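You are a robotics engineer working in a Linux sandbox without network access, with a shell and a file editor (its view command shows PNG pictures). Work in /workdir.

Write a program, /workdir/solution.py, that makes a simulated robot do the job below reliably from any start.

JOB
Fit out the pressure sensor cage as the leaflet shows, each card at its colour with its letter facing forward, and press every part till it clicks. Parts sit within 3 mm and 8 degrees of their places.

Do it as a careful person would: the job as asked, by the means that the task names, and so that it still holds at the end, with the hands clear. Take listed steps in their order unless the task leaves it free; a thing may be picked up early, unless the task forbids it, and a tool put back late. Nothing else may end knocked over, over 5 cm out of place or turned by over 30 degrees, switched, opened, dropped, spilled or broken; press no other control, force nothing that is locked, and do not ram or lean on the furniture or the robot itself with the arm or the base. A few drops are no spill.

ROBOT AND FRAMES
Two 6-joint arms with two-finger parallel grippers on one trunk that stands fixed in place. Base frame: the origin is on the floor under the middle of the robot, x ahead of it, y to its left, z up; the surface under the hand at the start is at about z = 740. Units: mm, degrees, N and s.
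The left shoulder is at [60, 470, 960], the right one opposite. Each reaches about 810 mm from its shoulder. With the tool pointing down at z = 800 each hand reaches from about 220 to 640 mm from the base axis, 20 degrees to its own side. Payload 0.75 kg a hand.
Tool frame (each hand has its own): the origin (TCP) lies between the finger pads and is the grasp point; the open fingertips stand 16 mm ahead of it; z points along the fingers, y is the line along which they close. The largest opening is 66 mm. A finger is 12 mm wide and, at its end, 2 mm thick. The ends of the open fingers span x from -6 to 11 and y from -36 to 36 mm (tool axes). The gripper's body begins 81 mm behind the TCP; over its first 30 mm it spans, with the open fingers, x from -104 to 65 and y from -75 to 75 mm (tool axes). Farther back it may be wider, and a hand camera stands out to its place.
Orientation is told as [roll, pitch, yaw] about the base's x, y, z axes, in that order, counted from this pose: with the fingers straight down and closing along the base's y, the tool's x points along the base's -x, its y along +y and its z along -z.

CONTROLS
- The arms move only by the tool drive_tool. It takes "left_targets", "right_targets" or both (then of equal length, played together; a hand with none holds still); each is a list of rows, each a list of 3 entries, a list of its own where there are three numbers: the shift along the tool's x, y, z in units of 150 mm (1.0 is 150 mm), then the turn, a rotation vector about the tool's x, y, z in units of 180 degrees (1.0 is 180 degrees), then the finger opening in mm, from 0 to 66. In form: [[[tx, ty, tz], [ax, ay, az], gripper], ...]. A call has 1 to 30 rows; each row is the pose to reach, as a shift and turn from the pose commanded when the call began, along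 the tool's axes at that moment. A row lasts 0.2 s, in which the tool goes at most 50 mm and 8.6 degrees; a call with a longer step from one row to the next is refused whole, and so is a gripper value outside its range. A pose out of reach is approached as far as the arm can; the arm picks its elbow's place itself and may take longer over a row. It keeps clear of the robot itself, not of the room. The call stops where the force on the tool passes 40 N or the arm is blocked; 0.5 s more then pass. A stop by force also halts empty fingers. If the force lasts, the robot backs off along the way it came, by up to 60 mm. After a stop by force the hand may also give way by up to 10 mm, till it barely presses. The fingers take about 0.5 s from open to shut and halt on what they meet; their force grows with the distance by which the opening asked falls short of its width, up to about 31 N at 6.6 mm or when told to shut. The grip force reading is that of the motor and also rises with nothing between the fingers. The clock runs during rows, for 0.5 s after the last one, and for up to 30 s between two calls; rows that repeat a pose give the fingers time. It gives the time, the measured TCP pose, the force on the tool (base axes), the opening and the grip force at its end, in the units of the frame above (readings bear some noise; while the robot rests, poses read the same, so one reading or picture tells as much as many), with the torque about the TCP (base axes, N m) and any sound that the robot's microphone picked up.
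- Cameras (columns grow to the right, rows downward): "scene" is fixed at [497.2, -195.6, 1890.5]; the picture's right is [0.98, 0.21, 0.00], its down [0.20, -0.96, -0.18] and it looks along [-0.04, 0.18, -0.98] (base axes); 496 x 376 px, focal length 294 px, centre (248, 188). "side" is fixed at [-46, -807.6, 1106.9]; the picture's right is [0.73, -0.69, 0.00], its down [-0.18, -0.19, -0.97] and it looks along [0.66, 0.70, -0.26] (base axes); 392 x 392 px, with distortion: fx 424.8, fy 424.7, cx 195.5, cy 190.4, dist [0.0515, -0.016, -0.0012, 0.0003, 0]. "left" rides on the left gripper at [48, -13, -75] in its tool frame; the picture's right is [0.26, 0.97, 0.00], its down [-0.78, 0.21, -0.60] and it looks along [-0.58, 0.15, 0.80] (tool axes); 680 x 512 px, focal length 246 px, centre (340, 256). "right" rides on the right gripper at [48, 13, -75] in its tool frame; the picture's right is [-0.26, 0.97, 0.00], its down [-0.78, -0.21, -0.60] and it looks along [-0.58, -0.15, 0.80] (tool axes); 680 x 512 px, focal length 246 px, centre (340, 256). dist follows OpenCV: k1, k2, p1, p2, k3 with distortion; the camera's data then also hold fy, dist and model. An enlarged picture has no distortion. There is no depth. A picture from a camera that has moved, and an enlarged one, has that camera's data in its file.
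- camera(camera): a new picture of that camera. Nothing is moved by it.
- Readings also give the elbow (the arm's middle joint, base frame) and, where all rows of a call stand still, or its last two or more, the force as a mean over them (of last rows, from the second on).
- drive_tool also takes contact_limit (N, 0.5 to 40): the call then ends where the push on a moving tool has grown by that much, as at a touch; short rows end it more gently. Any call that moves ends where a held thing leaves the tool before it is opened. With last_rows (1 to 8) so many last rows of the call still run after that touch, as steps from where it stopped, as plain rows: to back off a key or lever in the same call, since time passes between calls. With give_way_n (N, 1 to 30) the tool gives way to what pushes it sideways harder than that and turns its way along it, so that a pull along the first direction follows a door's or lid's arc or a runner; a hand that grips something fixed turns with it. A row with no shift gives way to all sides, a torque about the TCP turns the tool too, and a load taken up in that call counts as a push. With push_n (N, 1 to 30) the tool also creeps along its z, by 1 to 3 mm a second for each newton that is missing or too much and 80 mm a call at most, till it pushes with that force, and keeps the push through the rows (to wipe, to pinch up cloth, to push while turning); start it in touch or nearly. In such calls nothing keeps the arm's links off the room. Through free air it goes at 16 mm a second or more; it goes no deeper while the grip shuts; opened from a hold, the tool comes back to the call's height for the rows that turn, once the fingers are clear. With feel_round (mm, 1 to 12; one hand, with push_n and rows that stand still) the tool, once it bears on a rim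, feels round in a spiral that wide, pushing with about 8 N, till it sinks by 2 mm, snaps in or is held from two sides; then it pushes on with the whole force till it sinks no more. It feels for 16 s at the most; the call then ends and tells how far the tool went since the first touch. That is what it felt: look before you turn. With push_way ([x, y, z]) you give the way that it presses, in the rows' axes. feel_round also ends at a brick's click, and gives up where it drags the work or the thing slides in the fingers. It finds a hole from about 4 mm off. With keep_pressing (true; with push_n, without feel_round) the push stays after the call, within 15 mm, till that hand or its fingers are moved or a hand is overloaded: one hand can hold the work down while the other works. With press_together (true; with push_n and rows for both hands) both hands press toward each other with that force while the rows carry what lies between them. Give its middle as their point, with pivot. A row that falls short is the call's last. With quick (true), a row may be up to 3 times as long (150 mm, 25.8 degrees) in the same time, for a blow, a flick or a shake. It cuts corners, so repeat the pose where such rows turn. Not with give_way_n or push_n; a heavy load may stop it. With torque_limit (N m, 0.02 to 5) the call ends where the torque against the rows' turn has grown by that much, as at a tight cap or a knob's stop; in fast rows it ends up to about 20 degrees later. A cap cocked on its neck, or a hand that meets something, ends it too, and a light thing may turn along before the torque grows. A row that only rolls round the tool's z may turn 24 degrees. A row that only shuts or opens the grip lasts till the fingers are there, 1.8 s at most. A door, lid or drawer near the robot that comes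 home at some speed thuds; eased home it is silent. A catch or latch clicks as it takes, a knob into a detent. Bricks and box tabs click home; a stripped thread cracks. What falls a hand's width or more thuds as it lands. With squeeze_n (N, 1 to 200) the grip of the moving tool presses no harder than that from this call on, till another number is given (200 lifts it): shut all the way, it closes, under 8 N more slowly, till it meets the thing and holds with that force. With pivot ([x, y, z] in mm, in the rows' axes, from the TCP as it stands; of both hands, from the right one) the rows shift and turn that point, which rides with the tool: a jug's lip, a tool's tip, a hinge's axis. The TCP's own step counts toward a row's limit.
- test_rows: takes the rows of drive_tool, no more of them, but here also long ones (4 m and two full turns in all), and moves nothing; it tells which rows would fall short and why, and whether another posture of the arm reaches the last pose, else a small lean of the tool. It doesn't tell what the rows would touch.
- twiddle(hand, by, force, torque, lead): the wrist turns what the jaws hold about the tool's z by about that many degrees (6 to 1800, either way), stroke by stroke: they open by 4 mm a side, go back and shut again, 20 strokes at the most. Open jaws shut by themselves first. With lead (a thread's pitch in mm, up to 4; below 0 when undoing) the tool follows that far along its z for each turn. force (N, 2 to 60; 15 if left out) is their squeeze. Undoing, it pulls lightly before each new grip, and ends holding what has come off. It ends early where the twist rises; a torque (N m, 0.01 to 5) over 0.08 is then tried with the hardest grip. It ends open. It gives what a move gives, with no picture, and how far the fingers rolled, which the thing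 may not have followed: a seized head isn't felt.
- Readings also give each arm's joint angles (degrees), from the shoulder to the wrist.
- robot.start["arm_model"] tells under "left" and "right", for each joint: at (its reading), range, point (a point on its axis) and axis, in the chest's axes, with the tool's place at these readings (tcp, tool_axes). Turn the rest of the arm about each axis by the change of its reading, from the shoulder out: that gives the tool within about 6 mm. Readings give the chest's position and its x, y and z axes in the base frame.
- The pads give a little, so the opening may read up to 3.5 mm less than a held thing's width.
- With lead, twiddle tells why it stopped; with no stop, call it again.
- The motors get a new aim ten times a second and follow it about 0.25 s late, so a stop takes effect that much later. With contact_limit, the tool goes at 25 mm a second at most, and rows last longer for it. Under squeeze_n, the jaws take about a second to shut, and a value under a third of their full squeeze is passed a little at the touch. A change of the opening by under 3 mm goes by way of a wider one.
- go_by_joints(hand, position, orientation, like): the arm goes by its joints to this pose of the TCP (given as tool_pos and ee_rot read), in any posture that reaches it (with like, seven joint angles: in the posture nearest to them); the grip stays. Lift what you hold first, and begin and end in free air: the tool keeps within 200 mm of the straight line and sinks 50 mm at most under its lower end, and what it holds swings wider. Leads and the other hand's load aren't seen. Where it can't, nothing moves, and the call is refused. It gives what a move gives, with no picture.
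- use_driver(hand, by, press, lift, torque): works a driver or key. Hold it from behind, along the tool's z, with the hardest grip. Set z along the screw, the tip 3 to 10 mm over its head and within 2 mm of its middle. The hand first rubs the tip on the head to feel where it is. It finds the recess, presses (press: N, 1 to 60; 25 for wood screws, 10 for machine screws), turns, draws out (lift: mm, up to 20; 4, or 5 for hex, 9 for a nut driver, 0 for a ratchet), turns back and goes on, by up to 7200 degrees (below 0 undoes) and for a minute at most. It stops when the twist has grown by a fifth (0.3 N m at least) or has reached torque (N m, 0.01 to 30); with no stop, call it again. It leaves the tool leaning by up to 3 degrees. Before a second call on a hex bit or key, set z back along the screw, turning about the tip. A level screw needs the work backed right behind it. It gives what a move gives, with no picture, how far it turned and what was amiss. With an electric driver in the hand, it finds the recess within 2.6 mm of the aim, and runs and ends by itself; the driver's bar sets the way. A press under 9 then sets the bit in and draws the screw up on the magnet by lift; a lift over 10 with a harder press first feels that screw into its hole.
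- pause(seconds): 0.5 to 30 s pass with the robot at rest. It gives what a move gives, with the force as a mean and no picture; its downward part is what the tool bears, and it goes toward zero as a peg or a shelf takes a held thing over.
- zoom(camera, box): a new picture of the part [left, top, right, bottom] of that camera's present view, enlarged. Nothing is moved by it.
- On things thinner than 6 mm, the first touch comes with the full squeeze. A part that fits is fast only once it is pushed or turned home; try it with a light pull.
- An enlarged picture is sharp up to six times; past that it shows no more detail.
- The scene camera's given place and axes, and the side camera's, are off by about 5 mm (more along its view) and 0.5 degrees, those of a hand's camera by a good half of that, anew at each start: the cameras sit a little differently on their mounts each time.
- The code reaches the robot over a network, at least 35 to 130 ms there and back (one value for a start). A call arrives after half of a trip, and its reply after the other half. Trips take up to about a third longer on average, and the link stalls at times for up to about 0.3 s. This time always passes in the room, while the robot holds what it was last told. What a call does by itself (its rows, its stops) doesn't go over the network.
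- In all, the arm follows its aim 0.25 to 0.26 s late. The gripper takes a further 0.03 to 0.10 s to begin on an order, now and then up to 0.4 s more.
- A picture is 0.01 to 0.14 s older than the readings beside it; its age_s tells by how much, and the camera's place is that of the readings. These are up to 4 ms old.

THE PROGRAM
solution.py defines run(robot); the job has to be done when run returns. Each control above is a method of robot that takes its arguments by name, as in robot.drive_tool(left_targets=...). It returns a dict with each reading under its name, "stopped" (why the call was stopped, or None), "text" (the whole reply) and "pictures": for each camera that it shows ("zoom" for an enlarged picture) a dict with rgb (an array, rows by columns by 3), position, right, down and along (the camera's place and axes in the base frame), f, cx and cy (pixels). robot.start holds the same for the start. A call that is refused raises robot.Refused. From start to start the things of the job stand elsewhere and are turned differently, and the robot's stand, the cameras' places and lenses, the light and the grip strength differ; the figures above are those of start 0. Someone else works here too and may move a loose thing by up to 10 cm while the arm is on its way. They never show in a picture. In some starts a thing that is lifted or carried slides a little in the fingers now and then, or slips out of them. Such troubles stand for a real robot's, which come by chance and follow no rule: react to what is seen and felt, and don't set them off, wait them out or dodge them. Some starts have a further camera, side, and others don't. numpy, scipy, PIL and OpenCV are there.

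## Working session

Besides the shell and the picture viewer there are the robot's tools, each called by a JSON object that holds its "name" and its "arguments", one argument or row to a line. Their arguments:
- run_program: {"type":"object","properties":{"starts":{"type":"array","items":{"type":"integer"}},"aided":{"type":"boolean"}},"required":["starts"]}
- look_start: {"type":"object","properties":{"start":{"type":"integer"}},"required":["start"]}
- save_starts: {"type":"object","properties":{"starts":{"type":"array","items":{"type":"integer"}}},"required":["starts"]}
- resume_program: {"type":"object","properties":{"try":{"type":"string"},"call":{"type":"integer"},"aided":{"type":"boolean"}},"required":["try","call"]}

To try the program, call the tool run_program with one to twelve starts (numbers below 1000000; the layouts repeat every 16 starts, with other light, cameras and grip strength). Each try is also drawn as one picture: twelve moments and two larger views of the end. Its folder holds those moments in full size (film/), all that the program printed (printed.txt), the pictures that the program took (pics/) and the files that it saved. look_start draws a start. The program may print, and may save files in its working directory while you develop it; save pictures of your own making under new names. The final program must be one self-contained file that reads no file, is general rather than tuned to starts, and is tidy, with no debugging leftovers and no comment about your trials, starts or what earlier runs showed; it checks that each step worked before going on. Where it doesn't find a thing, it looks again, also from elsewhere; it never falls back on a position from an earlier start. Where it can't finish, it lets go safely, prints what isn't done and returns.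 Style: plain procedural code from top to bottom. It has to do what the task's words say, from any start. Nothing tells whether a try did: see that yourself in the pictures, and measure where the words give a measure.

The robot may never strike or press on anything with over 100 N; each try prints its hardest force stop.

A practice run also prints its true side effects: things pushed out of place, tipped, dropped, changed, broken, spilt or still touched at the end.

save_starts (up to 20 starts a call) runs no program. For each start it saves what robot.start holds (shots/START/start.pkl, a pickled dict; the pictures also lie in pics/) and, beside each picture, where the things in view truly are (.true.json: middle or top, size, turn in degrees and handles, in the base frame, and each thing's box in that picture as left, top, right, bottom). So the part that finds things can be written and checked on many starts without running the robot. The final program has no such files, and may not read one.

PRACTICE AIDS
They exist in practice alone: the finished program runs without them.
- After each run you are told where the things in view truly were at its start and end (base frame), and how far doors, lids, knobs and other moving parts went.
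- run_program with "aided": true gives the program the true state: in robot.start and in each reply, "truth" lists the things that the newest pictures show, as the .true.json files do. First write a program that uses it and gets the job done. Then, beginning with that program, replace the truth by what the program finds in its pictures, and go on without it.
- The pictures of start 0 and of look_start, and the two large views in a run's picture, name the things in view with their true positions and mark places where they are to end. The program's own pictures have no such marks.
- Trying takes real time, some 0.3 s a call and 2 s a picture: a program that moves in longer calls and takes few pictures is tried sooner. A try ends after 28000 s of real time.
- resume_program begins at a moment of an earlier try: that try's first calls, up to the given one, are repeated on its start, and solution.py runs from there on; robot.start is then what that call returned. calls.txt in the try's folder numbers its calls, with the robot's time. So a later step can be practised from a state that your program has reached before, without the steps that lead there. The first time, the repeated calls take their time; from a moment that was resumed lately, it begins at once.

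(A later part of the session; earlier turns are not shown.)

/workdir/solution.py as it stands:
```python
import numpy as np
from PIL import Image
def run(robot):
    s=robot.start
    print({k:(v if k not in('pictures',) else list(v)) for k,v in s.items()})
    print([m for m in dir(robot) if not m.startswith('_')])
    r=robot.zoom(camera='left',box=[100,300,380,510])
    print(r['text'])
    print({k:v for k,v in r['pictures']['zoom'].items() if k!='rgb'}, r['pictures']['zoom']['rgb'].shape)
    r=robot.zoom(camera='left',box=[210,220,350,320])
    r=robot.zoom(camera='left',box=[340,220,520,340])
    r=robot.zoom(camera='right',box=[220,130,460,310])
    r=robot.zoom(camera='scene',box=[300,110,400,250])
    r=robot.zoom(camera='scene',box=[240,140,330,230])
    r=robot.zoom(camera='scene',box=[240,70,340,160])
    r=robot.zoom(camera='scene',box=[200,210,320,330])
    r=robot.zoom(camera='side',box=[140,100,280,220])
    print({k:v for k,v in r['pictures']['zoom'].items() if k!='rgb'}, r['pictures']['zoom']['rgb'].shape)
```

View /workdir/runs/002_start0/pics/001_zoom.png

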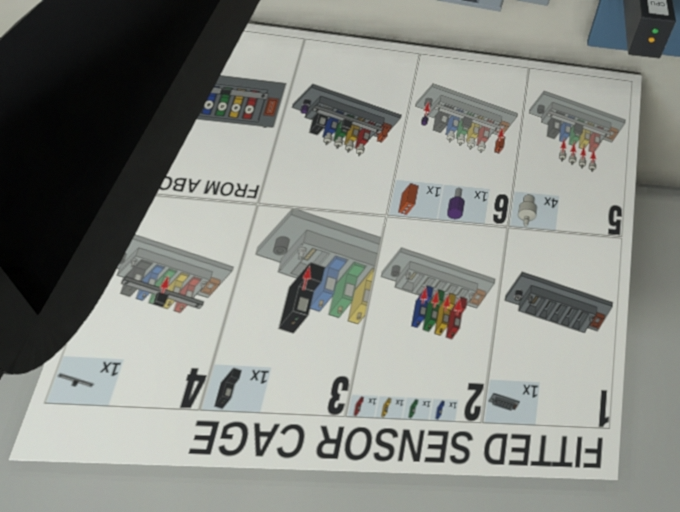

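View /workdir/runs/002_start0/pics/002_zoom.png

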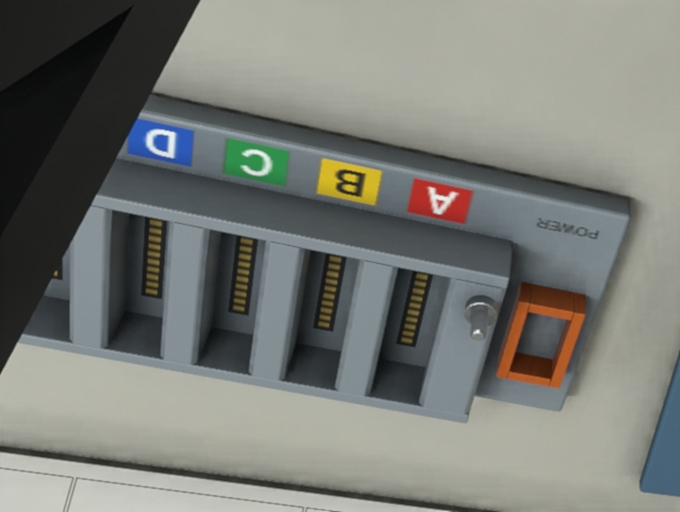

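View /workdir/runs/002_start0/pics/003_zoom.png

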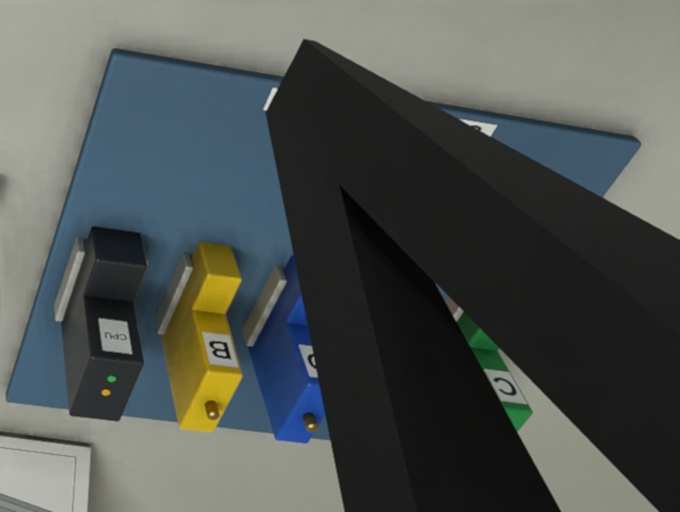

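View /workdir/runs/002_start0/pics/004_zoom.png

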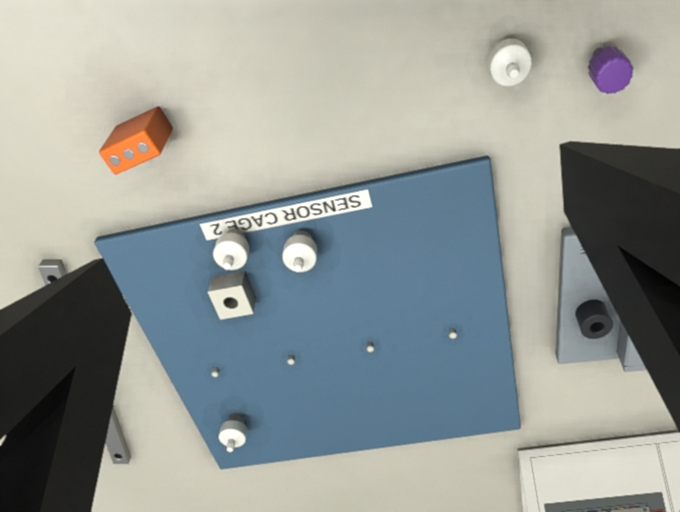

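View /workdir/runs/002_start0/film.png

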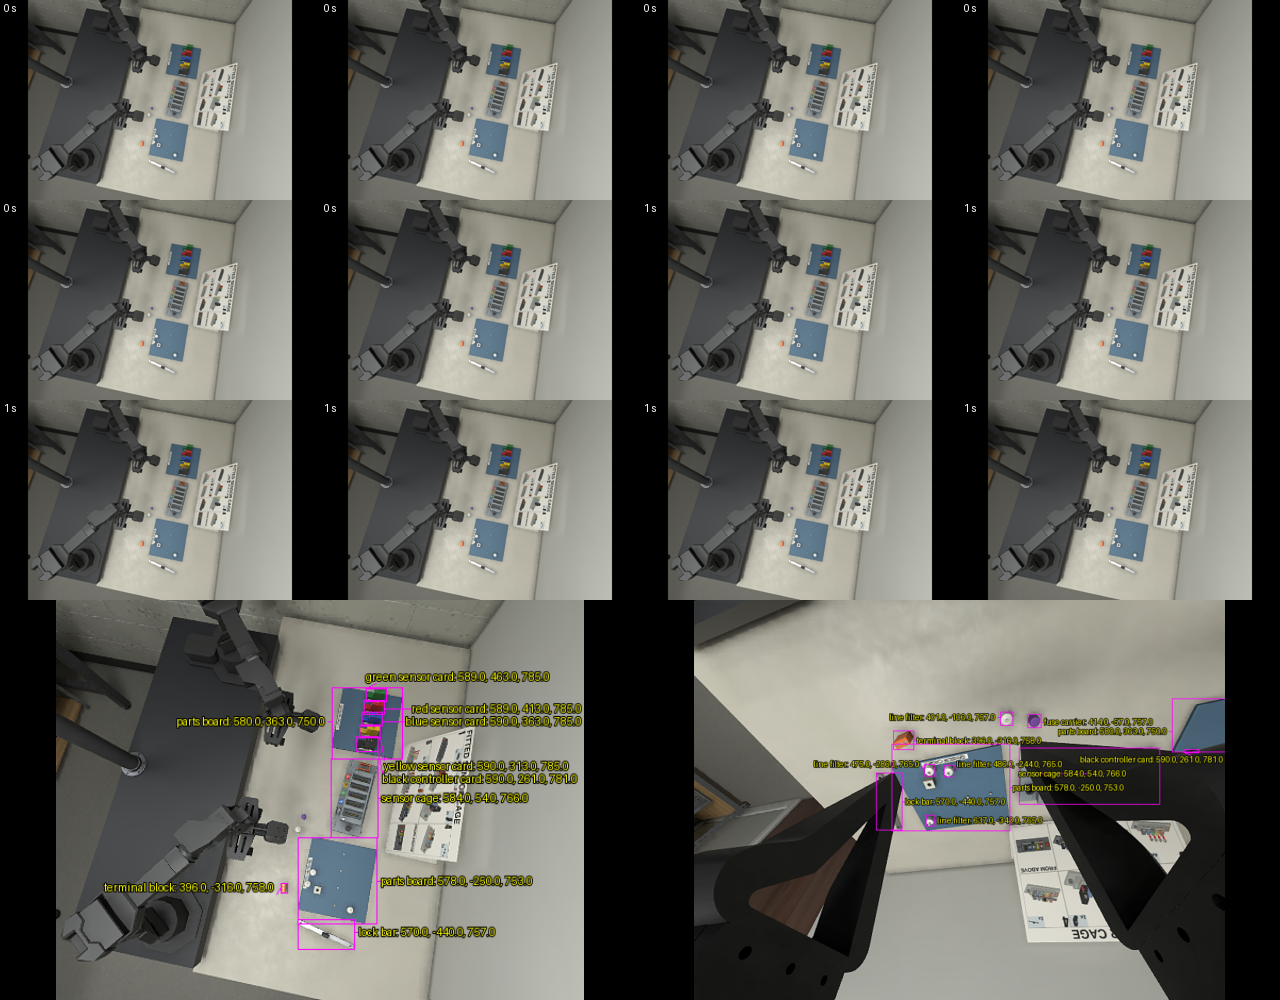

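```bash
cd /workdir; cat > /tmp/lay.py <<'E'
import json,glob,pickle
for s in range(16):
    d=json.load(open(f'shots/{s}/pics/000_scene.true.json'))
    st=pickle.load(open(f'shots/{s}/start.pkl','rb'))
    print('---',s,list(st['pictures']),st['left_tool_pos'],st['right_tool_pos'],st['chest position'],st['chest axes'][0])
    for t in d['things']:
        print('  ',t['name'],t['centre'],t['size'],t['yaw'],t['tilt'],{k:v for k,v in t.items() if k not in('name','centre','size','yaw','tilt','foot_top_z','box')} or '')
E
python3 /tmp/lay.py | sed 's/\.0\b//g'
```

```text
--- 0 ['scene', 'right', 'left', 'side'] [319.1, 151.4, 1028.1] [310.3, -169.7, 1066.5] [-0.1, 0.1, 959.8] [1, 0.0004, 0]
   sensor cage [584, 54, 766] [280, 113, 52] -94 0 
   red sensor card [589, 413, 785] [18, 68, 74] -90 0 
   yellow sensor card [590, 313, 785] [18, 68, 74] -90 0 
   green sensor card [589, 463, 785] [18, 68, 74] -90 0 
   blue sensor card [590, 363, 785] [18, 68, 74] -90 0 
   black controller card [590, 261, 781] [26, 68, 66] -90 0 
   lock bar [570, -440, 757] [208, 14, 34] -12 0 
   line filter [401, -106, 757] [21, 21, 34] 124 0 
   line filter [637, -343, 765] [21, 21, 34] 154 0 
   line filter [475, -286, 765] [21, 21, 34] -78 0 
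   line filter [486, -244, 765] [21, 21, 34] -40 0 
   terminal block [396, -316, 758] [16, 32, 36] -170 0 
   fuse carrier [414, -57, 757] [19, 19, 34] -111 0 
   parts board [578, -250, 753] [260, 240, 26] -90 0 
   parts board [580, 363, 750] [260, 240, 20] -90 0 
--- 1 ['scene', 'right', 'left', 'side'] [276.6, 85.1, 1054.9] [358.1, -214.8, 1010.1] [0, -0, 959.9] [1, 0, 0]
   sensor cage [585, -42, 766] [280, 113, 52] -92 0 
   red sensor card [590, 317, 785] [18, 68, 74] -89 0 
   yellow sensor card [592, 217, 785] [18, 68, 74] -89 0 
   green sensor card [589, 367, 785] [18, 68, 74] -89 0 
   blue sensor card [591, 267, 785] [18, 68, 74] -89 0 
   black controller card [593, 165, 781] [26, 68, 66] -89 0 
   lock bar [694, -410, 765] [208, 14, 34] 105 0 
   line filter [482, -151, 757] [21, 21, 34] -51 0 
   line filter [432, -296, 757] [21, 21, 34] 179 0 
   line filter [355, -236, 757] [21, 21, 34] -174 0 
   line filter [516, -528, 757] [21, 21, 34] -25 0 
   terminal block [486, -330, 766] [16, 32, 36] 169 0 
   fuse carrier [616, -297, 765] [19, 19, 34] -31 0 
   parts board [578, -350, 753] [260, 240, 26] -90 0 
--- 2 ['scene', 'right', 'left', 'side'] [283.9, 58.6, 1076.2] [310.4, -170.1, 1052.2] [0.1, -0, 960] [1, 0.0004, 0]
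   sensor cage [583, -39, 766] [280, 113, 52] -91 0 
   red sensor card [587, 314, 785] [18, 68, 74] -87 0 
   yellow sensor card [592, 214, 785] [18, 68, 74] -87 0 
   green sensor card [584, 364, 785] [18, 68, 74] -87 0 
   blue sensor card [589, 264, 785] [18, 68, 74] -87 0 
   black controller card [685, 164, 781] [26, 68, 66] 11 0 
   lock bar [747, -362, 762] [208, 14, 34] -52 4 
   line filter [400, -74, 757] [21, 21, 34] -91 0 
   line filter [468, -326, 765] [21, 21, 34] -89 0 
   line filter [354, -245, 757] [21, 21, 34] 1 0 
   line filter [669, -518, 750] [21, 21, 34] 1 90 
   terminal block [396, -1, 758] [16, 32, 36] -77 0 
   fuse carrier [390, -248, 749] [19, 19, 34] -91 91 
   parts board [578, -350, 753] [260, 240, 26] -90 0 
--- 3 ['scene', 'right', 'left', 'side'] [277.6, 82.4, 1067] [321.9, -145.6, 1054.3] [-0.1, 0.2, 959.9] [1, 0, 0]
   sensor cage [580, 55, 766] [280, 113, 52] -86 0 
   red sensor card [579, 426, 785] [18, 68, 74] -88 0 
   yellow sensor card [584, 326, 785] [18, 68, 74] -88 0 
   green sensor card [577, 476, 785] [18, 68, 74] -88 0 
   blue sensor card [582, 376, 785] [18, 68, 74] -88 0 
   black controller card [586, 274, 781] [26, 68, 66] -88 0 
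   lock bar [548, -246, 765] [208, 14, 34] -92 0 
   line filter [462, -194, 765] [21, 21, 34] -9 0 
   line filter [480, -245, 765] [21, 21, 34] -76 0 
   line filter [518, -412, 750] [21, 21, 34] -169 90 
   line filter [733, -199, 757] [21, 21, 34] 143 0 
   terminal block [469, -366, 766] [16, 32, 36] 103 0 
   fuse carrier [696, -352, 765] [19, 19, 34] 31 0 
   parts board [578, -250, 753] [260, 240, 26] -90 0 
--- 4 ['scene', 'right', 'left', 'side'] [344.4, 80.5, 1036.9] [352.2, -223.9, 997.9] [0.1, -0.2, 960.1] [1, 0.0004, 0]
   sensor cage [583, 49, 766] [280, 113, 52] -99 0 
   red sensor card [588, 420, 785] [18, 68, 74] -90 0 
   yellow sensor card [588, 320, 785] [18, 68, 74] -90 0 
   green sensor card [588, 470, 785] [18, 68, 74] -90 0 
   blue sensor card [588, 370, 785] [18, 68, 74] -90 0 
   black controller card [588, 268, 781] [26, 68, 66] -90 0 
   lock bar [465, -332, 765] [208, 14, 34] 167 0 
   line filter [531, -236, 765] [21, 21, 34] -127 0 
   line filter [454, -48, 757] [21, 21, 34] -118 0 
   line filter [621, -166, 765] [21, 21, 34] -165 0 
   line filter [615, -367, 765] [21, 21, 34] -72 0 
   terminal block [616, -215, 766] [16, 32, 36] 28 0 
   fuse carrier [460, -387, 757] [19, 19, 34] 123 0 
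   parts board [573, -251, 753] [260, 240, 26] -90 0 
--- 5 ['scene', 'right', 'left', 'side'] [345.6, 69.2, 991.8] [412.6, -387.9, 1038.5] [0.1, -0, 960] [1, 0, 0]
   sensor cage [585, -53, 766] [280, 113, 52] -89 0 
   red sensor card [588, 320, 785] [18, 68, 74] -90 0 
   yellow sensor card [588, 220, 785] [18, 68, 74] -90 0 
   green sensor card [588, 370, 785] [18, 68, 74] -90 0 
   blue sensor card [588, 270, 785] [18, 68, 74] -90 0 
   black controller card [611, 167, 781] [26, 68, 66] -93 0 
   lock bar [715, -412, 764] [208, 14, 34] -26 4 
   line filter [428, -264, 757] [21, 21, 34] -179 0 
   line filter [482, -241, 765] [21, 21, 34] -149 0 
   line filter [489, -339, 765] [21, 21, 34] 143 0 
   line filter [598, -532, 757] [21, 21, 34] -175 0 
   terminal block [581, -361, 766] [16, 32, 36] 169 0 
   fuse carrier [549, -466, 765] [19, 19, 34] 141 0 
   parts board [585, -349, 753] [260, 240, 26] -90 0 
   parts board [578, 270, 750] [260, 240, 20] -90 0 
--- 6 ['scene', 'right', 'left', 'side'] [286.4, 609.2, 1050.7] [372.7, -248.5, 1023.8] [0.1, 0.1, 960.1] [1, 0, 0]
   sensor cage [580, -49, 766] [280, 113, 52] -92 0 
   red sensor card [588, 320, 785] [18, 68, 74] -90 0 
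   yellow sensor card [588, 220, 785] [18, 68, 74] -90 0 
   green sensor card [588, 370, 785] [18, 68, 74] -90 0 
   blue sensor card [588, 270, 785] [18, 68, 74] -90 0 
   black controller card [576, 168, 781] [26, 68, 66] -90 0 
   lock bar [565, -351, 765] [208, 14, 34] 173 0 
   line filter [520, -241, 765] [21, 21, 34] 35 0 
   line filter [514, -547, 757] [21, 21, 34] -45 0 
   line filter [743, -331, 757] [21, 21, 34] 141 0 
   line filter [346, -281, 757] [21, 21, 34] 177 0 
   terminal block [466, -194, 748] [16, 32, 36] 139 90 
   fuse carrier [385, -289, 749] [19, 19, 34] -87 91 
   parts board [578, -350, 753] [260, 240, 26] -90 0 
--- 7 ['scene', 'right', 'left', 'side'] [290.5, 604.1, 1073.8] [356.7, -217.6, 1069.9] [0.1, 0.1, 959.8] [1, 0, 0]
   sensor cage [581, -33, 766] [280, 113, 52] -83 0 
   red sensor card [583, 330, 785] [18, 68, 74] -91 0 
   yellow sensor card [581, 230, 785] [18, 68, 74] -91 0 
   green sensor card [583, 380, 785] [18, 68, 74] -91 0 
   blue sensor card [582, 280, 785] [18, 68, 74] -91 0 
   black controller card [652, 191, 781] [26, 68, 66] 88 0 
   lock bar [500, -341, 765] [208, 14, 34] 178 0 
   line filter [599, -295, 765] [21, 21, 34] 25 0 
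   line filter [408, -386, 757] [21, 21, 34] -137 0 
   line filter [603, -493, 757] [21, 21, 34] -74 0 
   line filter [697, -502, 757] [21, 21, 34] -59 0 
   terminal block [766, -337, 758] [16, 32, 36] -60 0 
   fuse carrier [575, -245, 765] [19, 19, 34] 159 0 
   parts board [578, -350, 753] [260, 240, 26] -90 0 
--- 8 ['scene', 'right', 'left', 'side'] [345.8, 72.5, 1022.9] [307.4, -175.4, 1074.2] [-0, -0, 960] [1, 0, 0]
   sensor cage [584, 46, 766] [280, 113, 52] -93 0 
   red sensor card [588, 420, 785] [18, 68, 74] -90 0 
   yellow sensor card [588, 320, 785] [18, 68, 74] -90 0 
   green sensor card [588, 470, 785] [18, 68, 74] -90 0 
   blue sensor card [588, 370, 785] [18, 68, 74] -90 0 
   black controller card [667, 269, 781] [26, 68, 66] 75 0 
   lock bar [729, -272, 762] [208, 14, 34] -58 5 
   line filter [533, -362, 765] [21, 21, 34] 100 0 
   line filter [654, -428, 757] [21, 21, 34] 122 0 
   line filter [553, -437, 757] [21, 21, 34] 113 0 
   line filter [413, -231, 757] [21, 21, 34] -143 0 
   terminal block [512, -229, 766] [16, 32, 36] -139 0 
   fuse carrier [611, -374, 765] [19, 19, 34] 97 0 
   parts board [578, -250, 753] [260, 240, 26] -90 0 
--- 9 ['scene', 'right', 'left', 'side'] [340.1, 95.9, 991.7] [364.2, -204.4, 1036.3] [-0, 0.1, 960] [1, 0.0004, 0]
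   sensor cage [578, 10, 766] [280, 113, 52] -90 0 
   red sensor card [575, 373, 785] [18, 68, 74] -92 0 
   yellow sensor card [572, 273, 785] [18, 68, 74] -92 0 
   green sensor card [576, 423, 785] [18, 68, 74] -92 0 
   blue sensor card [573, 323, 785] [18, 68, 74] -92 0 
   black controller card [628, 206, 781] [26, 68, 66] 152 0 
   lock bar [412, -435, 757] [208, 14, 34] -18 0 
   line filter [516, -185, 765] [21, 21, 34] 50 0 
   line filter [397, -196, 757] [21, 21, 34] -122 0 
   line filter [541, -295, 765] [21, 21, 34] 173 0 
   line filter [690, -292, 765] [21, 21, 34] -177 0 
   terminal block [726, -397, 756] [16, 32, 36] -109 90 
   fuse carrier [489, -141, 757] [19, 19, 34] 20 0 
   parts board [578, -300, 753] [260, 240, 26] -90 0 
   parts board [563, 323, 750] [260, 240, 20] -92 0 
--- 10 ['scene', 'right', 'left', 'side'] [274.2, 94.9, 1079.6] [368, -265.3, 1036.5] [0, -0.1, 960] [1, 0, 0]
   sensor cage [582, 13, 766] [280, 113, 52] -91 0 
   red sensor card [588, 370, 785] [18, 68, 74] -90 0 
   yellow sensor card [588, 270, 785] [18, 68, 74] -90 0 
   green sensor card [588, 420, 785] [18, 68, 74] -90 0 
   blue sensor card [588, 320, 785] [18, 68, 74] -90 0 
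   black controller card [678, 252, 781] [26, 68, 66] -172 0 
   lock bar [658, -300, 765] [208, 14, 34] -90 0 
   line filter [696, -351, 765] [21, 21, 34] 45 0 
   line filter [486, -139, 757] [21, 21, 34] -23 0 
   line filter [462, -207, 765] [21, 21, 34] 90 0 
   line filter [365, -156, 757] [21, 21, 34] -123 0 
   terminal block [495, -404, 766] [16, 32, 36] -90 0 
   fuse carrier [545, -467, 757] [19, 19, 34] -78 0 
   parts board [578, -300, 753] [260, 240, 26] -90 0 
--- 11 ['scene', 'right', 'left', 'side'] [335.6, 108.5, 1008.5] [349.6, -228.6, 1074.2] [0, 0.1, 960.1] [1, 0.0004, 0]
   sensor cage [584, 18, 766] [280, 113, 52] -88 0 
   red sensor card [587, 364, 785] [18, 68, 74] -89 0 
   yellow sensor card [589, 264, 785] [18, 68, 74] -89 0 
   green sensor card [586, 414, 785] [18, 68, 74] -89 0 
   blue sensor card [588, 314, 785] [18, 68, 74] -89 0 
   black controller card [590, 212, 781] [26, 68, 66] -89 0 
   lock bar [709, -242, 764] [208, 14, 34] 180 4 
   line filter [469, -381, 765] [21, 21, 34] -174 0 
   line filter [370, -139, 757] [21, 21, 34] 178 0 
   line filter [576, -282, 765] [21, 21, 34] 25 0 
   line filter [515, -491, 757] [21, 21, 34] -60 0 
   terminal block [433, -111, 758] [16, 32, 36] -133 0 
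   fuse carrier [509, -305, 765] [19, 19, 34] -27 0 
   parts board [578, -300, 753] [260, 240, 26] -90 0 
   parts board [578, 314, 750] [260, 240, 20] -89 0 
--- 12 ['scene', 'right', 'left', 'side'] [291, 603.2, 1050.7] [398.7, -266.7, 978.8] [-0.1, -0, 959.8] [1, 0, 0]
   sensor cage [580, -59, 766] [280, 113, 52] -85 0 
   red sensor card [588, 320, 785] [18, 68, 74] -90 0 
   yellow sensor card [588, 220, 785] [18, 68, 74] -90 0 
   green sensor card [588, 370, 785] [18, 68, 74] -90 0 
   blue sensor card [588, 270, 785] [18, 68, 74] -90 0 
   black controller card [588, 168, 781] [26, 68, 66] -90 0 
   lock bar [484, -239, 765] [208, 14, 34] -4 0 
   line filter [689, -129, 757] [21, 21, 34] -82 0 
   line filter [400, -156, 757] [21, 21, 34] 148 0 
   line filter [557, -514, 757] [21, 21, 34] -150 0 
   line filter [490, -344, 765] [21, 21, 34] 78 0 
   terminal block [778, -327, 758] [16, 32, 36] 18 0 
   fuse carrier [608, -279, 765] [19, 19, 34] -176 0 
   parts board [578, -350, 753] [260, 240, 26] -90 0 
--- 13 ['scene', 'right', 'left', 'side'] [343.7, 81, 1037] [352.2, -224.7, 1058.9] [-0.2, 0.2, 959.9] [1, 0.0004, 0]
   sensor cage [578, -47, 766] [280, 113, 52] -87 0 
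   red sensor card [588, 320, 785] [18, 68, 74] -90 0 
   yellow sensor card [588, 220, 785] [18, 68, 74] -90 0 
   green sensor card [588, 370, 785] [18, 68, 74] -90 0 
   blue sensor card [588, 270, 785] [18, 68, 74] -90 0 
   black controller card [651, 149, 781] [26, 68, 66] -144 0 
   lock bar [765, -420, 757] [208, 14, 34] 90 0 
   line filter [686, -514, 757] [21, 21, 34] 40 0 
   line filter [454, -107, 757] [21, 21, 34] -8 0 
   line filter [604, -293, 765] [21, 21, 34] -162 0 
   line filter [471, -366, 765] [21, 21, 34] -49 0 
   terminal block [511, -241, 766] [16, 32, 36] 104 0 
   fuse carrier [483, -214, 757] [19, 19, 34] 158 91 
   parts board [577, -338, 753] [260, 240, 26] -91 0 
   parts board [578, 270, 750] [260, 240, 20] -90 0 
--- 14 ['scene', 'right', 'left', 'side'] [341.5, 91.8, 1024.9] [346.5, -295.4, 991.2] [-0, -0.1, 959.9] [1, 0, 0]
   sensor cage [577, -39, 766] [280, 113, 52] -93 0 
   red sensor card [592, 329, 785] [18, 68, 74] -91 0 
   yellow sensor card [590, 229, 785] [18, 68, 74] -91 0 
   green sensor card [593, 379, 785] [18, 68, 74] -91 0 
   blue sensor card [591, 279, 785] [18, 68, 74] -91 0 
   black controller card [589, 177, 781] [26, 68, 66] -91 0 
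   lock bar [670, -436, 763] [208, 14, 34] 125 4 
   line filter [467, -151, 757] [21, 21, 34] -151 0 
   line filter [611, -284, 765] [21, 21, 34] -62 0 
   line filter [558, -393, 765] [21, 21, 34] 96 0 
   line filter [491, -272, 765] [21, 21, 34] 170 0 
   terminal block [444, -257, 766] [16, 32, 36] -9 0 
   fuse carrier [550, -281, 765] [19, 19, 34] 67 0 
   parts board [531, -366, 753] [260, 240, 26] -109 0 
   parts board [581, 280, 750] [260, 240, 20] -91 0 
--- 15 ['scene', 'right', 'left', 'side'] [296, 592, 1031.3] [405.3, -314, 1031.9] [-0, 0, 960] [1, 0, 0]
   sensor cage [578, -40, 766] [280, 113, 52] -90 0 
   red sensor card [588, 320, 785] [18, 68, 74] -90 0 
   yellow sensor card [588, 220, 785] [18, 68, 74] -90 0 
   green sensor card [588, 370, 785] [18, 68, 74] -90 0 
   blue sensor card [588, 270, 785] [18, 68, 74] -90 0 
   black controller card [588, 168, 781] [26, 68, 66] -90 0 
   lock bar [753, -371, 762] [208, 14, 34] 28 3 
   line filter [677, -177, 757] [21, 21, 34] -145 0 
   line filter [476, -278, 765] [21, 21, 34] -60 0 
   line filter [436, -445, 757] [21, 21, 34] -167 0 
   line filter [572, -374, 765] [21, 21, 34] -141 0 
   terminal block [614, -269, 766] [16, 32, 36] -17 0 
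   fuse carrier [545, -438, 765] [19, 19, 34] 165 0 
   parts board [578, -350, 753] [260, 240, 26] -90 0 
```

```bash
cd /workdir; mkdir -p dev; python3 -c "
import pickle,numpy as np
from PIL import Image
ims=[pickle.load(open(f'shots/{s}/start.pkl','rb'))['pictures']['scene']['rgb'] for s in range(16)]
print([i.shape for i in ims])
W=Image.new('RGB',(496*4,376*4))
for k,i in enumerate(ims): W.paste(Image.fromarray(i),(k%4*496,k//4*376))
W.save('dev/scenes.png')
for s in range(16):
    p=pickle.load(open(f'shots/{s}/start.pkl','rb'))['pictures']
    print(s,{k:(np.round(v['position']),v['f'],v['cx'],v['cy'],v['rgb'].shape, v.get('dist')) for k,v in p.items() if k in ('scene','side')},p['left']['f'],p['right']['f'],p['left']['rgb'].shape,p['left'].get('dist'))
"
```

```text
[(376, 496, 3), (376, 496, 3), (376, 496, 3), (376, 496, 3), (376, 496, 3), (376, 496, 3), (376, 496, 3), (376, 496, 3), (376, 496, 3), (376, 496, 3), (376, 496, 3), (376, 496, 3), (376, 496, 3), (376, 496, 3), (376, 496, 3), (376, 496, 3)]
0 {'scene': (array([ 497., -196., 1890.]), 294.2, 248.0, 188.0, (376, 496, 3), None), 'side': (array([ -46., -808., 1107.]), 424.8, 195.5, 190.4, (392, 392, 3), array([ 0.0515, -0.016 , -0.0012,  0.0003,  0.    ]))} 246.3 246.3 (512, 680, 3) None
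1 {'scene': (array([ 110.,   68., 1865.]), 456.6, 248.0, 188.0, (376, 496, 3), None), 'side': (array([  -36., -1242.,  1439.]), 534.3, 195.5, 190.4, (392, 392, 3), array([ 0.0515, -0.016 , -0.0012,  0.0003,  0.    ]))} 246.3 246.3 (512, 680, 3) None
2 {'scene': (array([ 401.,  205., 1861.]), 342.6, 248.0, 188.0, (376, 496, 3), None), 'side': (array([  99., -927., 1257.]), 328.9, 195.5, 190.4, (392, 392, 3), array([ 0.0515, -0.016 , -0.0012,  0.0003,  0.    ]))} 246.3 246.3 (512, 680, 3) None
3 {'scene': (array([ 271.,  146., 1823.]), 352.5, 248.0, 188.0, (376, 496, 3), None), 'side': (array([ 167., -823., 1104.]), 412.6, 195.5, 190.4, (392, 392, 3), array([ 0.0515, -0.016 , -0.0012,  0.0003,  0.    ]))} 246.3 246.3 (512, 680, 3) None
4 {'scene': (array([ 159., -326., 2105.]), 477.7, 248.0, 188.0, (376, 496, 3), None), 'side': (array([  152., -1100.,  1387.]), 534.3, 195.5, 190.4, (392, 392, 3), array([ 0.0515, -0.016 , -0.0012,  0.0003,  0.    ]))} 246.3 246.3 (512, 680, 3) None
5 {'scene': (array([ 509.,  -10., 1872.]), 384.5, 248.0, 188.0, (376, 496, 3), None), 'side': (array([ 152., -911., 1187.]), 370.8, 195.5, 190.4, (392, 392, 3), array([ 0.0515, -0.016 , -0.0012,  0.0003,  0.    ]))} 246.3 246.3 (512, 680, 3) None
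6 {'scene': (array([ 345.,  151., 1993.]), 390.7, 248.0, 188.0, (376, 496, 3), None), 'side': (array([ 120., -947., 1215.]), 475.7, 195.5, 190.4, (392, 392, 3), array([ 0.0515, -0.016 , -0.0012,  0.0003,  0.    ]))} 246.3 246.3 (512, 680, 3) None
7 {'scene': (array([ 173.,  193., 1935.]), 459.5, 248.0, 188.0, (376, 496, 3), None), 'side': (array([ 200., -965., 1095.]), 401.4, 195.5, 190.4, (392, 392, 3), array([ 0.0515, -0.016 , -0.0012,  0.0003,  0.    ]))} 246.3 246.3 (512, 680, 3) None
8 {'scene': (array([ 706., -159., 1866.]), 342.8, 248.0, 188.0, (376, 496, 3), None), 'side': (array([ 156., -800., 1266.]), 386.5, 195.5, 190.4, (392, 392, 3), array([ 0.0515, -0.016 , -0.0012,  0.0003,  0.    ]))} 246.3 246.3 (512, 680, 3) None
9 {'scene': (array([  82.,  351., 2129.]), 516.5, 248.0, 188.0, (376, 496, 3), None), 'side': (array([ 118., -887., 1166.]), 391.8, 195.5, 190.4, (392, 392, 3), array([ 0.0515, -0.016 , -0.0012,  0.0003,  0.    ]))} 246.3 246.3 (512, 680, 3) None
10 {'scene': (array([ 275., -251., 1815.]), 372.8, 248.0, 188.0, (376, 496, 3), None), 'side': (array([   61., -1222.,  1142.]), 534.3, 195.5, 190.4, (392, 392, 3), array([ 0.0515, -0.016 , -0.0012,  0.0003,  0.    ]))} 246.3 246.3 (512, 680, 3) None
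11 {'scene': (array([ 777.,  -31., 1859.]), 421.0, 248.0, 188.0, (376, 496, 3), None), 'side': (array([ 204., -837., 1301.]), 436.5, 195.5, 190.4, (392, 392, 3), array([ 0.0515, -0.016 , -0.0012,  0.0003,  0.    ]))} 246.3 246.3 (512, 680, 3) None
12 {'scene': (array([ 616.,  266., 1964.]), 375.9, 248.0, 188.0, (376, 496, 3), None), 'side': (array([  191., -1271.,  1362.]), 534.3, 195.5, 190.4, (392, 392, 3), array([ 0.0515, -0.016 , -0.0012,  0.0003,  0.    ]))} 246.3 246.3 (512, 680, 3) None
13 {'scene': (array([ 543., -216., 1892.]), 330.0, 248.0, 188.0, (376, 496, 3), None), 'side': (array([ -198., -1136.,  1179.]), 466.1, 195.5, 190.4, (392, 392, 3), array([ 0.0515, -0.016 , -0.0012,  0.0003,  0.    ]))} 246.3 246.3 (512, 680, 3) None
14 {'scene': (array([ 294.,  175., 1844.]), 349.1, 248.0, 188.0, (376, 496, 3), None), 'side': (array([ -176., -1542.,  1485.]), 534.3, 195.5, 190.4, (392, 392, 3), array([ 0.0515, -0.016 , -0.0012,  0.0003,  0.    ]))} 246.3 246.3 (512, 680, 3) None
15 {'scene': (array([ 222.,  181., 1940.]), 375.6, 248.0, 188.0, (376, 496, 3), None), 'side': (array([  46., -843., 1196.]), 355.4, 195.5, 190.4, (392, 392, 3), array([ 0.0515, -0.016 , -0.0012,  0.0003,  0.    ]))} 246.3 246.3 (512, 680, 3) None
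```

View /workdir/dev/scenes.png

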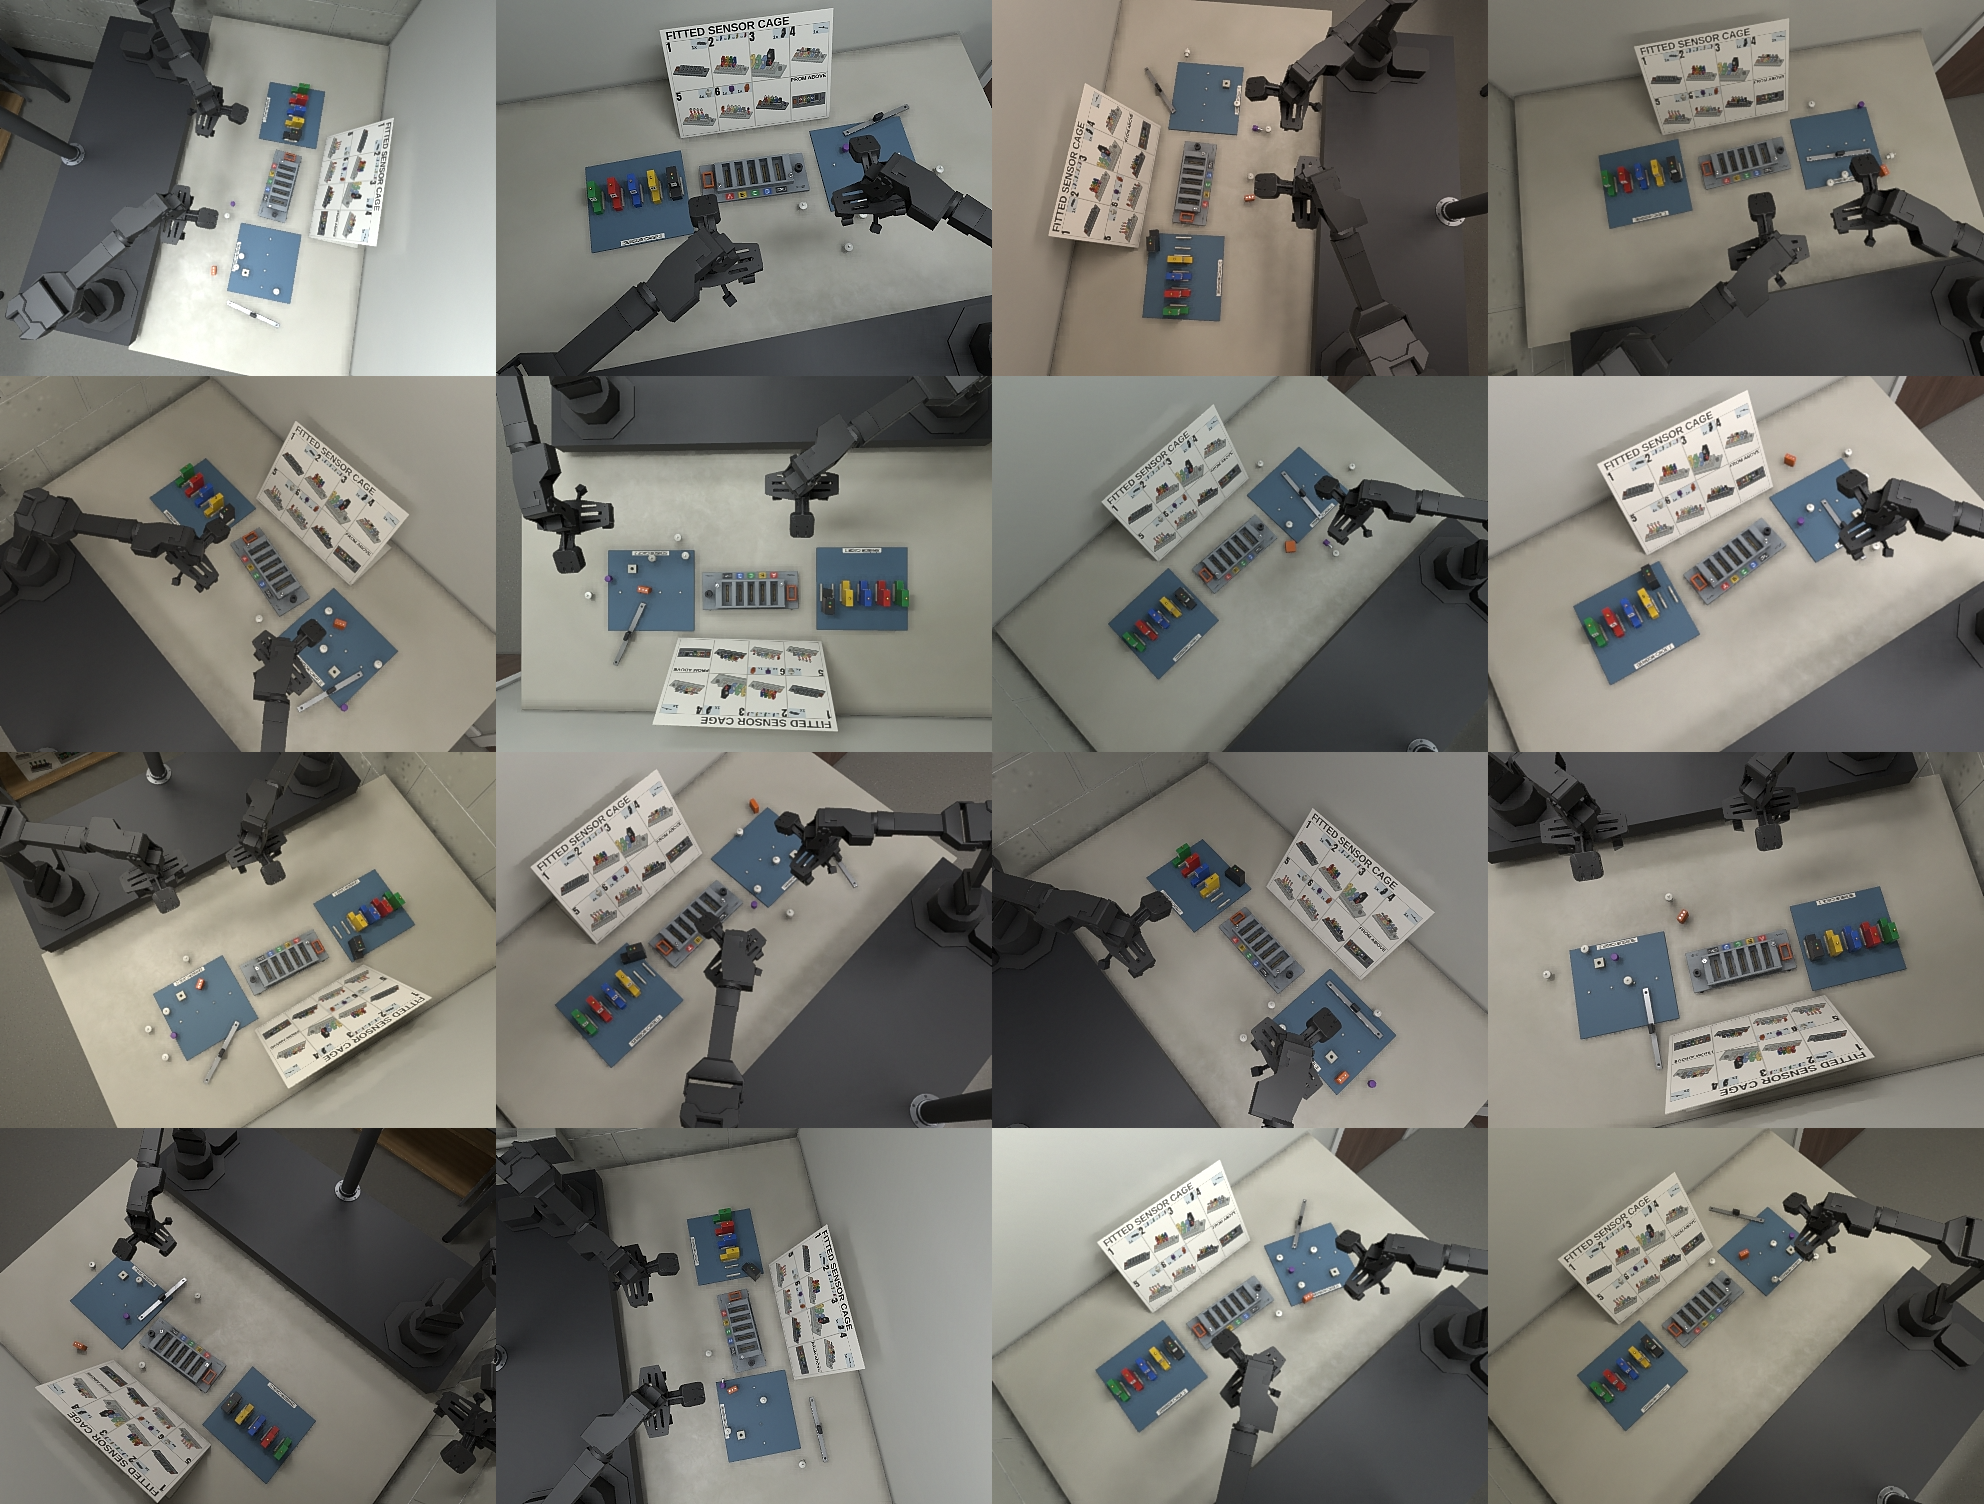

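```bash
cd /workdir; cat > dev/base0.py <<'E'
import numpy as np, pickle, os, sys, time
from scipy.spatial.transform import Rotation as Rot
np.set_printoptions(precision=2,suppress=True,linewidth=160)
R0=np.diag([-1.,1.,-1.])
def rpy(r,p,y): return Rot.from_euler('xyz',[r,p,y],degrees=True).as_matrix()@R0
def T_of(R,p):
    T=np.eye(4);T[:3,:3]=R;T[:3,3]=p;return T
class S: pass
st=S()
def init(robot):
    st.robot=robot; st.r=robot.start; st.log=[]
    st.cmd={h:read(h) for h in('left','right')}
    st.grip={h:min(66,st.r[h+'_gripper_width']) for h in('left','right')}
def read(h): return T_of(rpy(*st.r[h+'_ee_rot']),st.r[h+'_tool_pos'])
def note(r,tag=''):
    if 'left_tool_pos' in r: st.r=r
    st.log.append((tag,{k:v for k,v in r.items() if k!='pictures'},{k:{a:b for a,b in v.items() if a!='rgb'} for k,v in r.get('pictures',{}).items()},{h:st.cmd[h].copy() for h in st.cmd}))
    return r
def move(h,T,grip=None,step=35,astep=7,hold=1,**kw):
    if grip is not None: st.grip[h]=grip
    D=np.linalg.inv(st.cmd[h])@T
    rv=Rot.from_matrix(D[:3,:3]).as_rotvec(degrees=True)
    n=int(max(1,np.ceil(np.linalg.norm(D[:3,3])/step),np.ceil(np.linalg.norm(rv)/astep)))
    if n+hold>30:
        M=st.cmd[h]@T_of(Rot.from_rotvec(rv/2,degrees=True).as_matrix(),D[:3,3]/2)
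        move(h,M,None,step,astep,0,**kw); return move(h,T,None,step,astep,hold,**kw)
    rows=[[list(D[:3,3]*min(k,n)/n/150),list(rv*min(k,n)/n/180),float(st.grip[h])] for k in range(1,n+1+hold)]
    t=time.time()
    r=st.robot.drive_tool(**{h+'_targets':rows},**kw)
    st.cmd[h]=T.copy(); note(r,'move')
    E=np.linalg.inv(T)@read(h)
    print(h,'to',T[:3,3],'err',read(h)[:3,3]-T[:3,3],Rot.from_matrix(E[:3,:3]).as_rotvec(degrees=True),'F',r[h+'_wrist_force'],'w',r[h+'_gripper_width'],r['stopped'],list(r.get('pictures',{})),'t',r['time_s'],'real %.1f'%(time.time()-t))
    return r
def go(h,p,r=(0,0,0),**kw): return move(h,T_of(rpy(*r),p),**kw)
def cam(h): return note(st.robot.camera(camera=h),'cam')
def zoom(h,box): return note(st.robot.zoom(camera=h,box=[int(b) for b in box]),'zoom')
def proj(pic,P):
    d=np.asarray(P,float)-pic['position']; z=d@pic['along']
    return np.stack([pic['cx']+pic['f']*(d@pic['right'])/z,pic['cy']+pic['f']*(d@pic['down'])/z],-1)
def save(): pickle.dump(st.log,open('log.pkl','wb'))
E
cat dev/base0.py - > solution.py <<'E'
def run(robot):
    init(robot)
    print(os.getcwd(), os.listdir('.'), os.path.exists('/workdir/dev'), os.cpu_count())
    go('right',[350,-400,1000])
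    r=go('left',[560,0,960],(0,-35,0),grip=66)
    print(r['text'])
    r=cam('left'); print(r['text'], list(r))
    for b in ([140,200,340,350],[340,200,540,350],[140,300,340,450],[340,300,540,450]):
        t=time.time(); zoom('left',b); print(time.time()-t)
    go('left',[500,0,960],(0,0,0))
    cam('left')
    go('left',[560,0,860],(0,0,0))
    cam('left')
    go('left',[560,0,860],(0,0,0),grip=0,hold=4)
    cam('left')
    save()
E
```

```text
(no output)
```

{"name": "run_program", "arguments": {
  "starts": [1],
  "aided": true
}}

```text
start 1: the program ran to its end; ended at 8 s after 13 calls; force stops 0; side effects: none; picture: runs/003_start1/film.png
truly, at the start (base frame, mm): sensor cage middle [585.0, -42.0, 766.0], turned -92.0 degrees; red sensor card middle [590.0, 317.0, 785.0], turned -89.0 degrees; yellow sensor card middle [592.0, 217.0, 785.0], turned -89.0 degrees; green sensor card middle [589.0, 367.0, 785.0], turned -89.0 degrees; blue sensor card middle [591.0, 267.0, 785.0], turned -89.0 degrees; black controller card middle [593.0, 165.0, 781.0], turned -89.0 degrees; lock bar middle [694.0, -410.0, 765.0], turned 105.0 degrees; line filter middle [482.0, -151.0, 757.0], turned -51.0 degrees; line filter middle [432.0, -296.0, 757.0], turned 179.0 degrees; line filter middle [355.0, -236.0, 757.0], turned -174.0 degrees; line filter middle [516.0, -528.0, 757.0], turned -25.0 degrees; terminal block middle [486.0, -330.0, 766.0], turned 169.0 degrees; fuse carrier middle [616.0, -297.0, 765.0], turned -31.0 degrees; parts board middle [578.0, -350.0, 753.0], turned -90.0 degrees
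truly, at the end (base frame, mm): sensor cage middle [585.0, -42.0, 766.0], turned -92.0 degrees; red sensor card middle [590.0, 317.0, 785.0], turned -89.0 degrees; yellow sensor card middle [592.0, 217.0, 785.0], turned -89.0 degrees; green sensor card middle [589.0, 367.0, 785.0], turned -89.0 degrees; blue sensor card middle [591.0, 267.0, 785.0], turned -89.0 degrees; black controller card middle [593.0, 165.0, 781.0], turned -89.0 degrees; lock bar middle [694.0, -410.0, 765.0], turned 105.0 degrees; line filter middle [482.0, -151.0, 757.0], turned -51.0 degrees; line filter middle [432.0, -296.0, 757.0], turned 179.0 degrees; line filter middle [355.0, -236.0, 757.0], turned -174.0 degrees; line filter middle [516.0, -528.0, 757.0], turned -25.0 degrees; terminal block middle [486.0, -330.0, 766.0], turned 169.0 degrees; fuse carrier middle [616.0, -297.0, 765.0], turned -31.0 degrees; parts board middle [581.0, 267.0, 750.0], turned -89.0 degrees; parts board middle [578.0, -350.0, 753.0], turned -90.0 degrees; leaflet middle [831.0, -78.0, 873.0], turned -91.0 degrees
/workdir/runs/003_start1 ['.link', 'solution.py', 'printed.txt', 'pics'] True 2
right to [ 350. -400. 1000.] err [ 0.2  2.3 -1.1] [-0.2  0.5  0. ] F [2.2, 1.8, 1.0] w 66.0 None [] t 2.0 real 1.8
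left to [560.   0. 960.] err [-59.   15.7  25.7] [ 0.69  7.4  -0.58] F [-0.3, 0.0, 2.0] w 66.0 None [] t 4.2 real 2.1
time_s: 4.2
left_tool_pos: [501.0, 15.7, 985.7]
left_ee_rot: [-1.0, -27.6, 0.6]
left_wrist_force: [-0.3, 0.0, 2.0]
left_torque: [0.02, 0.03, 0.06]
left_gripper_width: 66.0
left_finger_force: 0.1
left_joint angles: [52.4, 56.9, 0.0, 15.9, -21.0, 89.0, 49.6]
left_elbow: [232.9, 248.1, 1075.5]
left hand out of reach, approached as far as the arm can: row 8 (row 8: the arm is stretched; short by 29.0 mm and 3.0 degrees)
right_tool_pos: [349.9, -397.9, 998.8]
right_ee_rot: [0.3, 0.5, 0.0]
right_wrist_force: [2.6, 0.1, 0.7]
right_torque: [-0.05, 0.04, -0.01]
right_gripper_width: 66.0
right_finger_force: 0.1
right_joint angles: [13.7, -9.8, 0.0, 112.7, 0.4, 77.5, 13.6]
right_elbow: [68.1, -469.2, 1264.7]
left joints allow a turn about the tool's z of: [220.0, -120.0]
chest position: [0.0, -0.0, 959.9]
chest axes: [[1.0, 0.0, 0.0], [0.0, 1.0, 0.0], [0.0, 0.0, 1.0]]
taken ['stopped', 'text', 'taken', 'truth', 'pictures']
0.8434336185455322
0.7871687412261963
0.6556107997894287
0.7087264060974121
left to [500.   0. 960.] err [-3.6 17.3 16. ] [ -0.39 -25.7   -0.09] F [-1.0, 1.4, 0.5] w 66.0 None [] t 5.2 real 0.9
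left to [560.   0. 860.] err [-61.5  16.6 118. ] [  0.15 -26.1   -0.15] F [-0.3, 0.2, 0.4] w 66.0 None [] t 6.0 real 0.9
left to [560.   0. 860.] err [-60.9  16.7 101.9] [ -0.89 -25.11   0.64] F [1.8, -2.5, 0.1] w 0.0 None [] t 8.0 real 2.0
```

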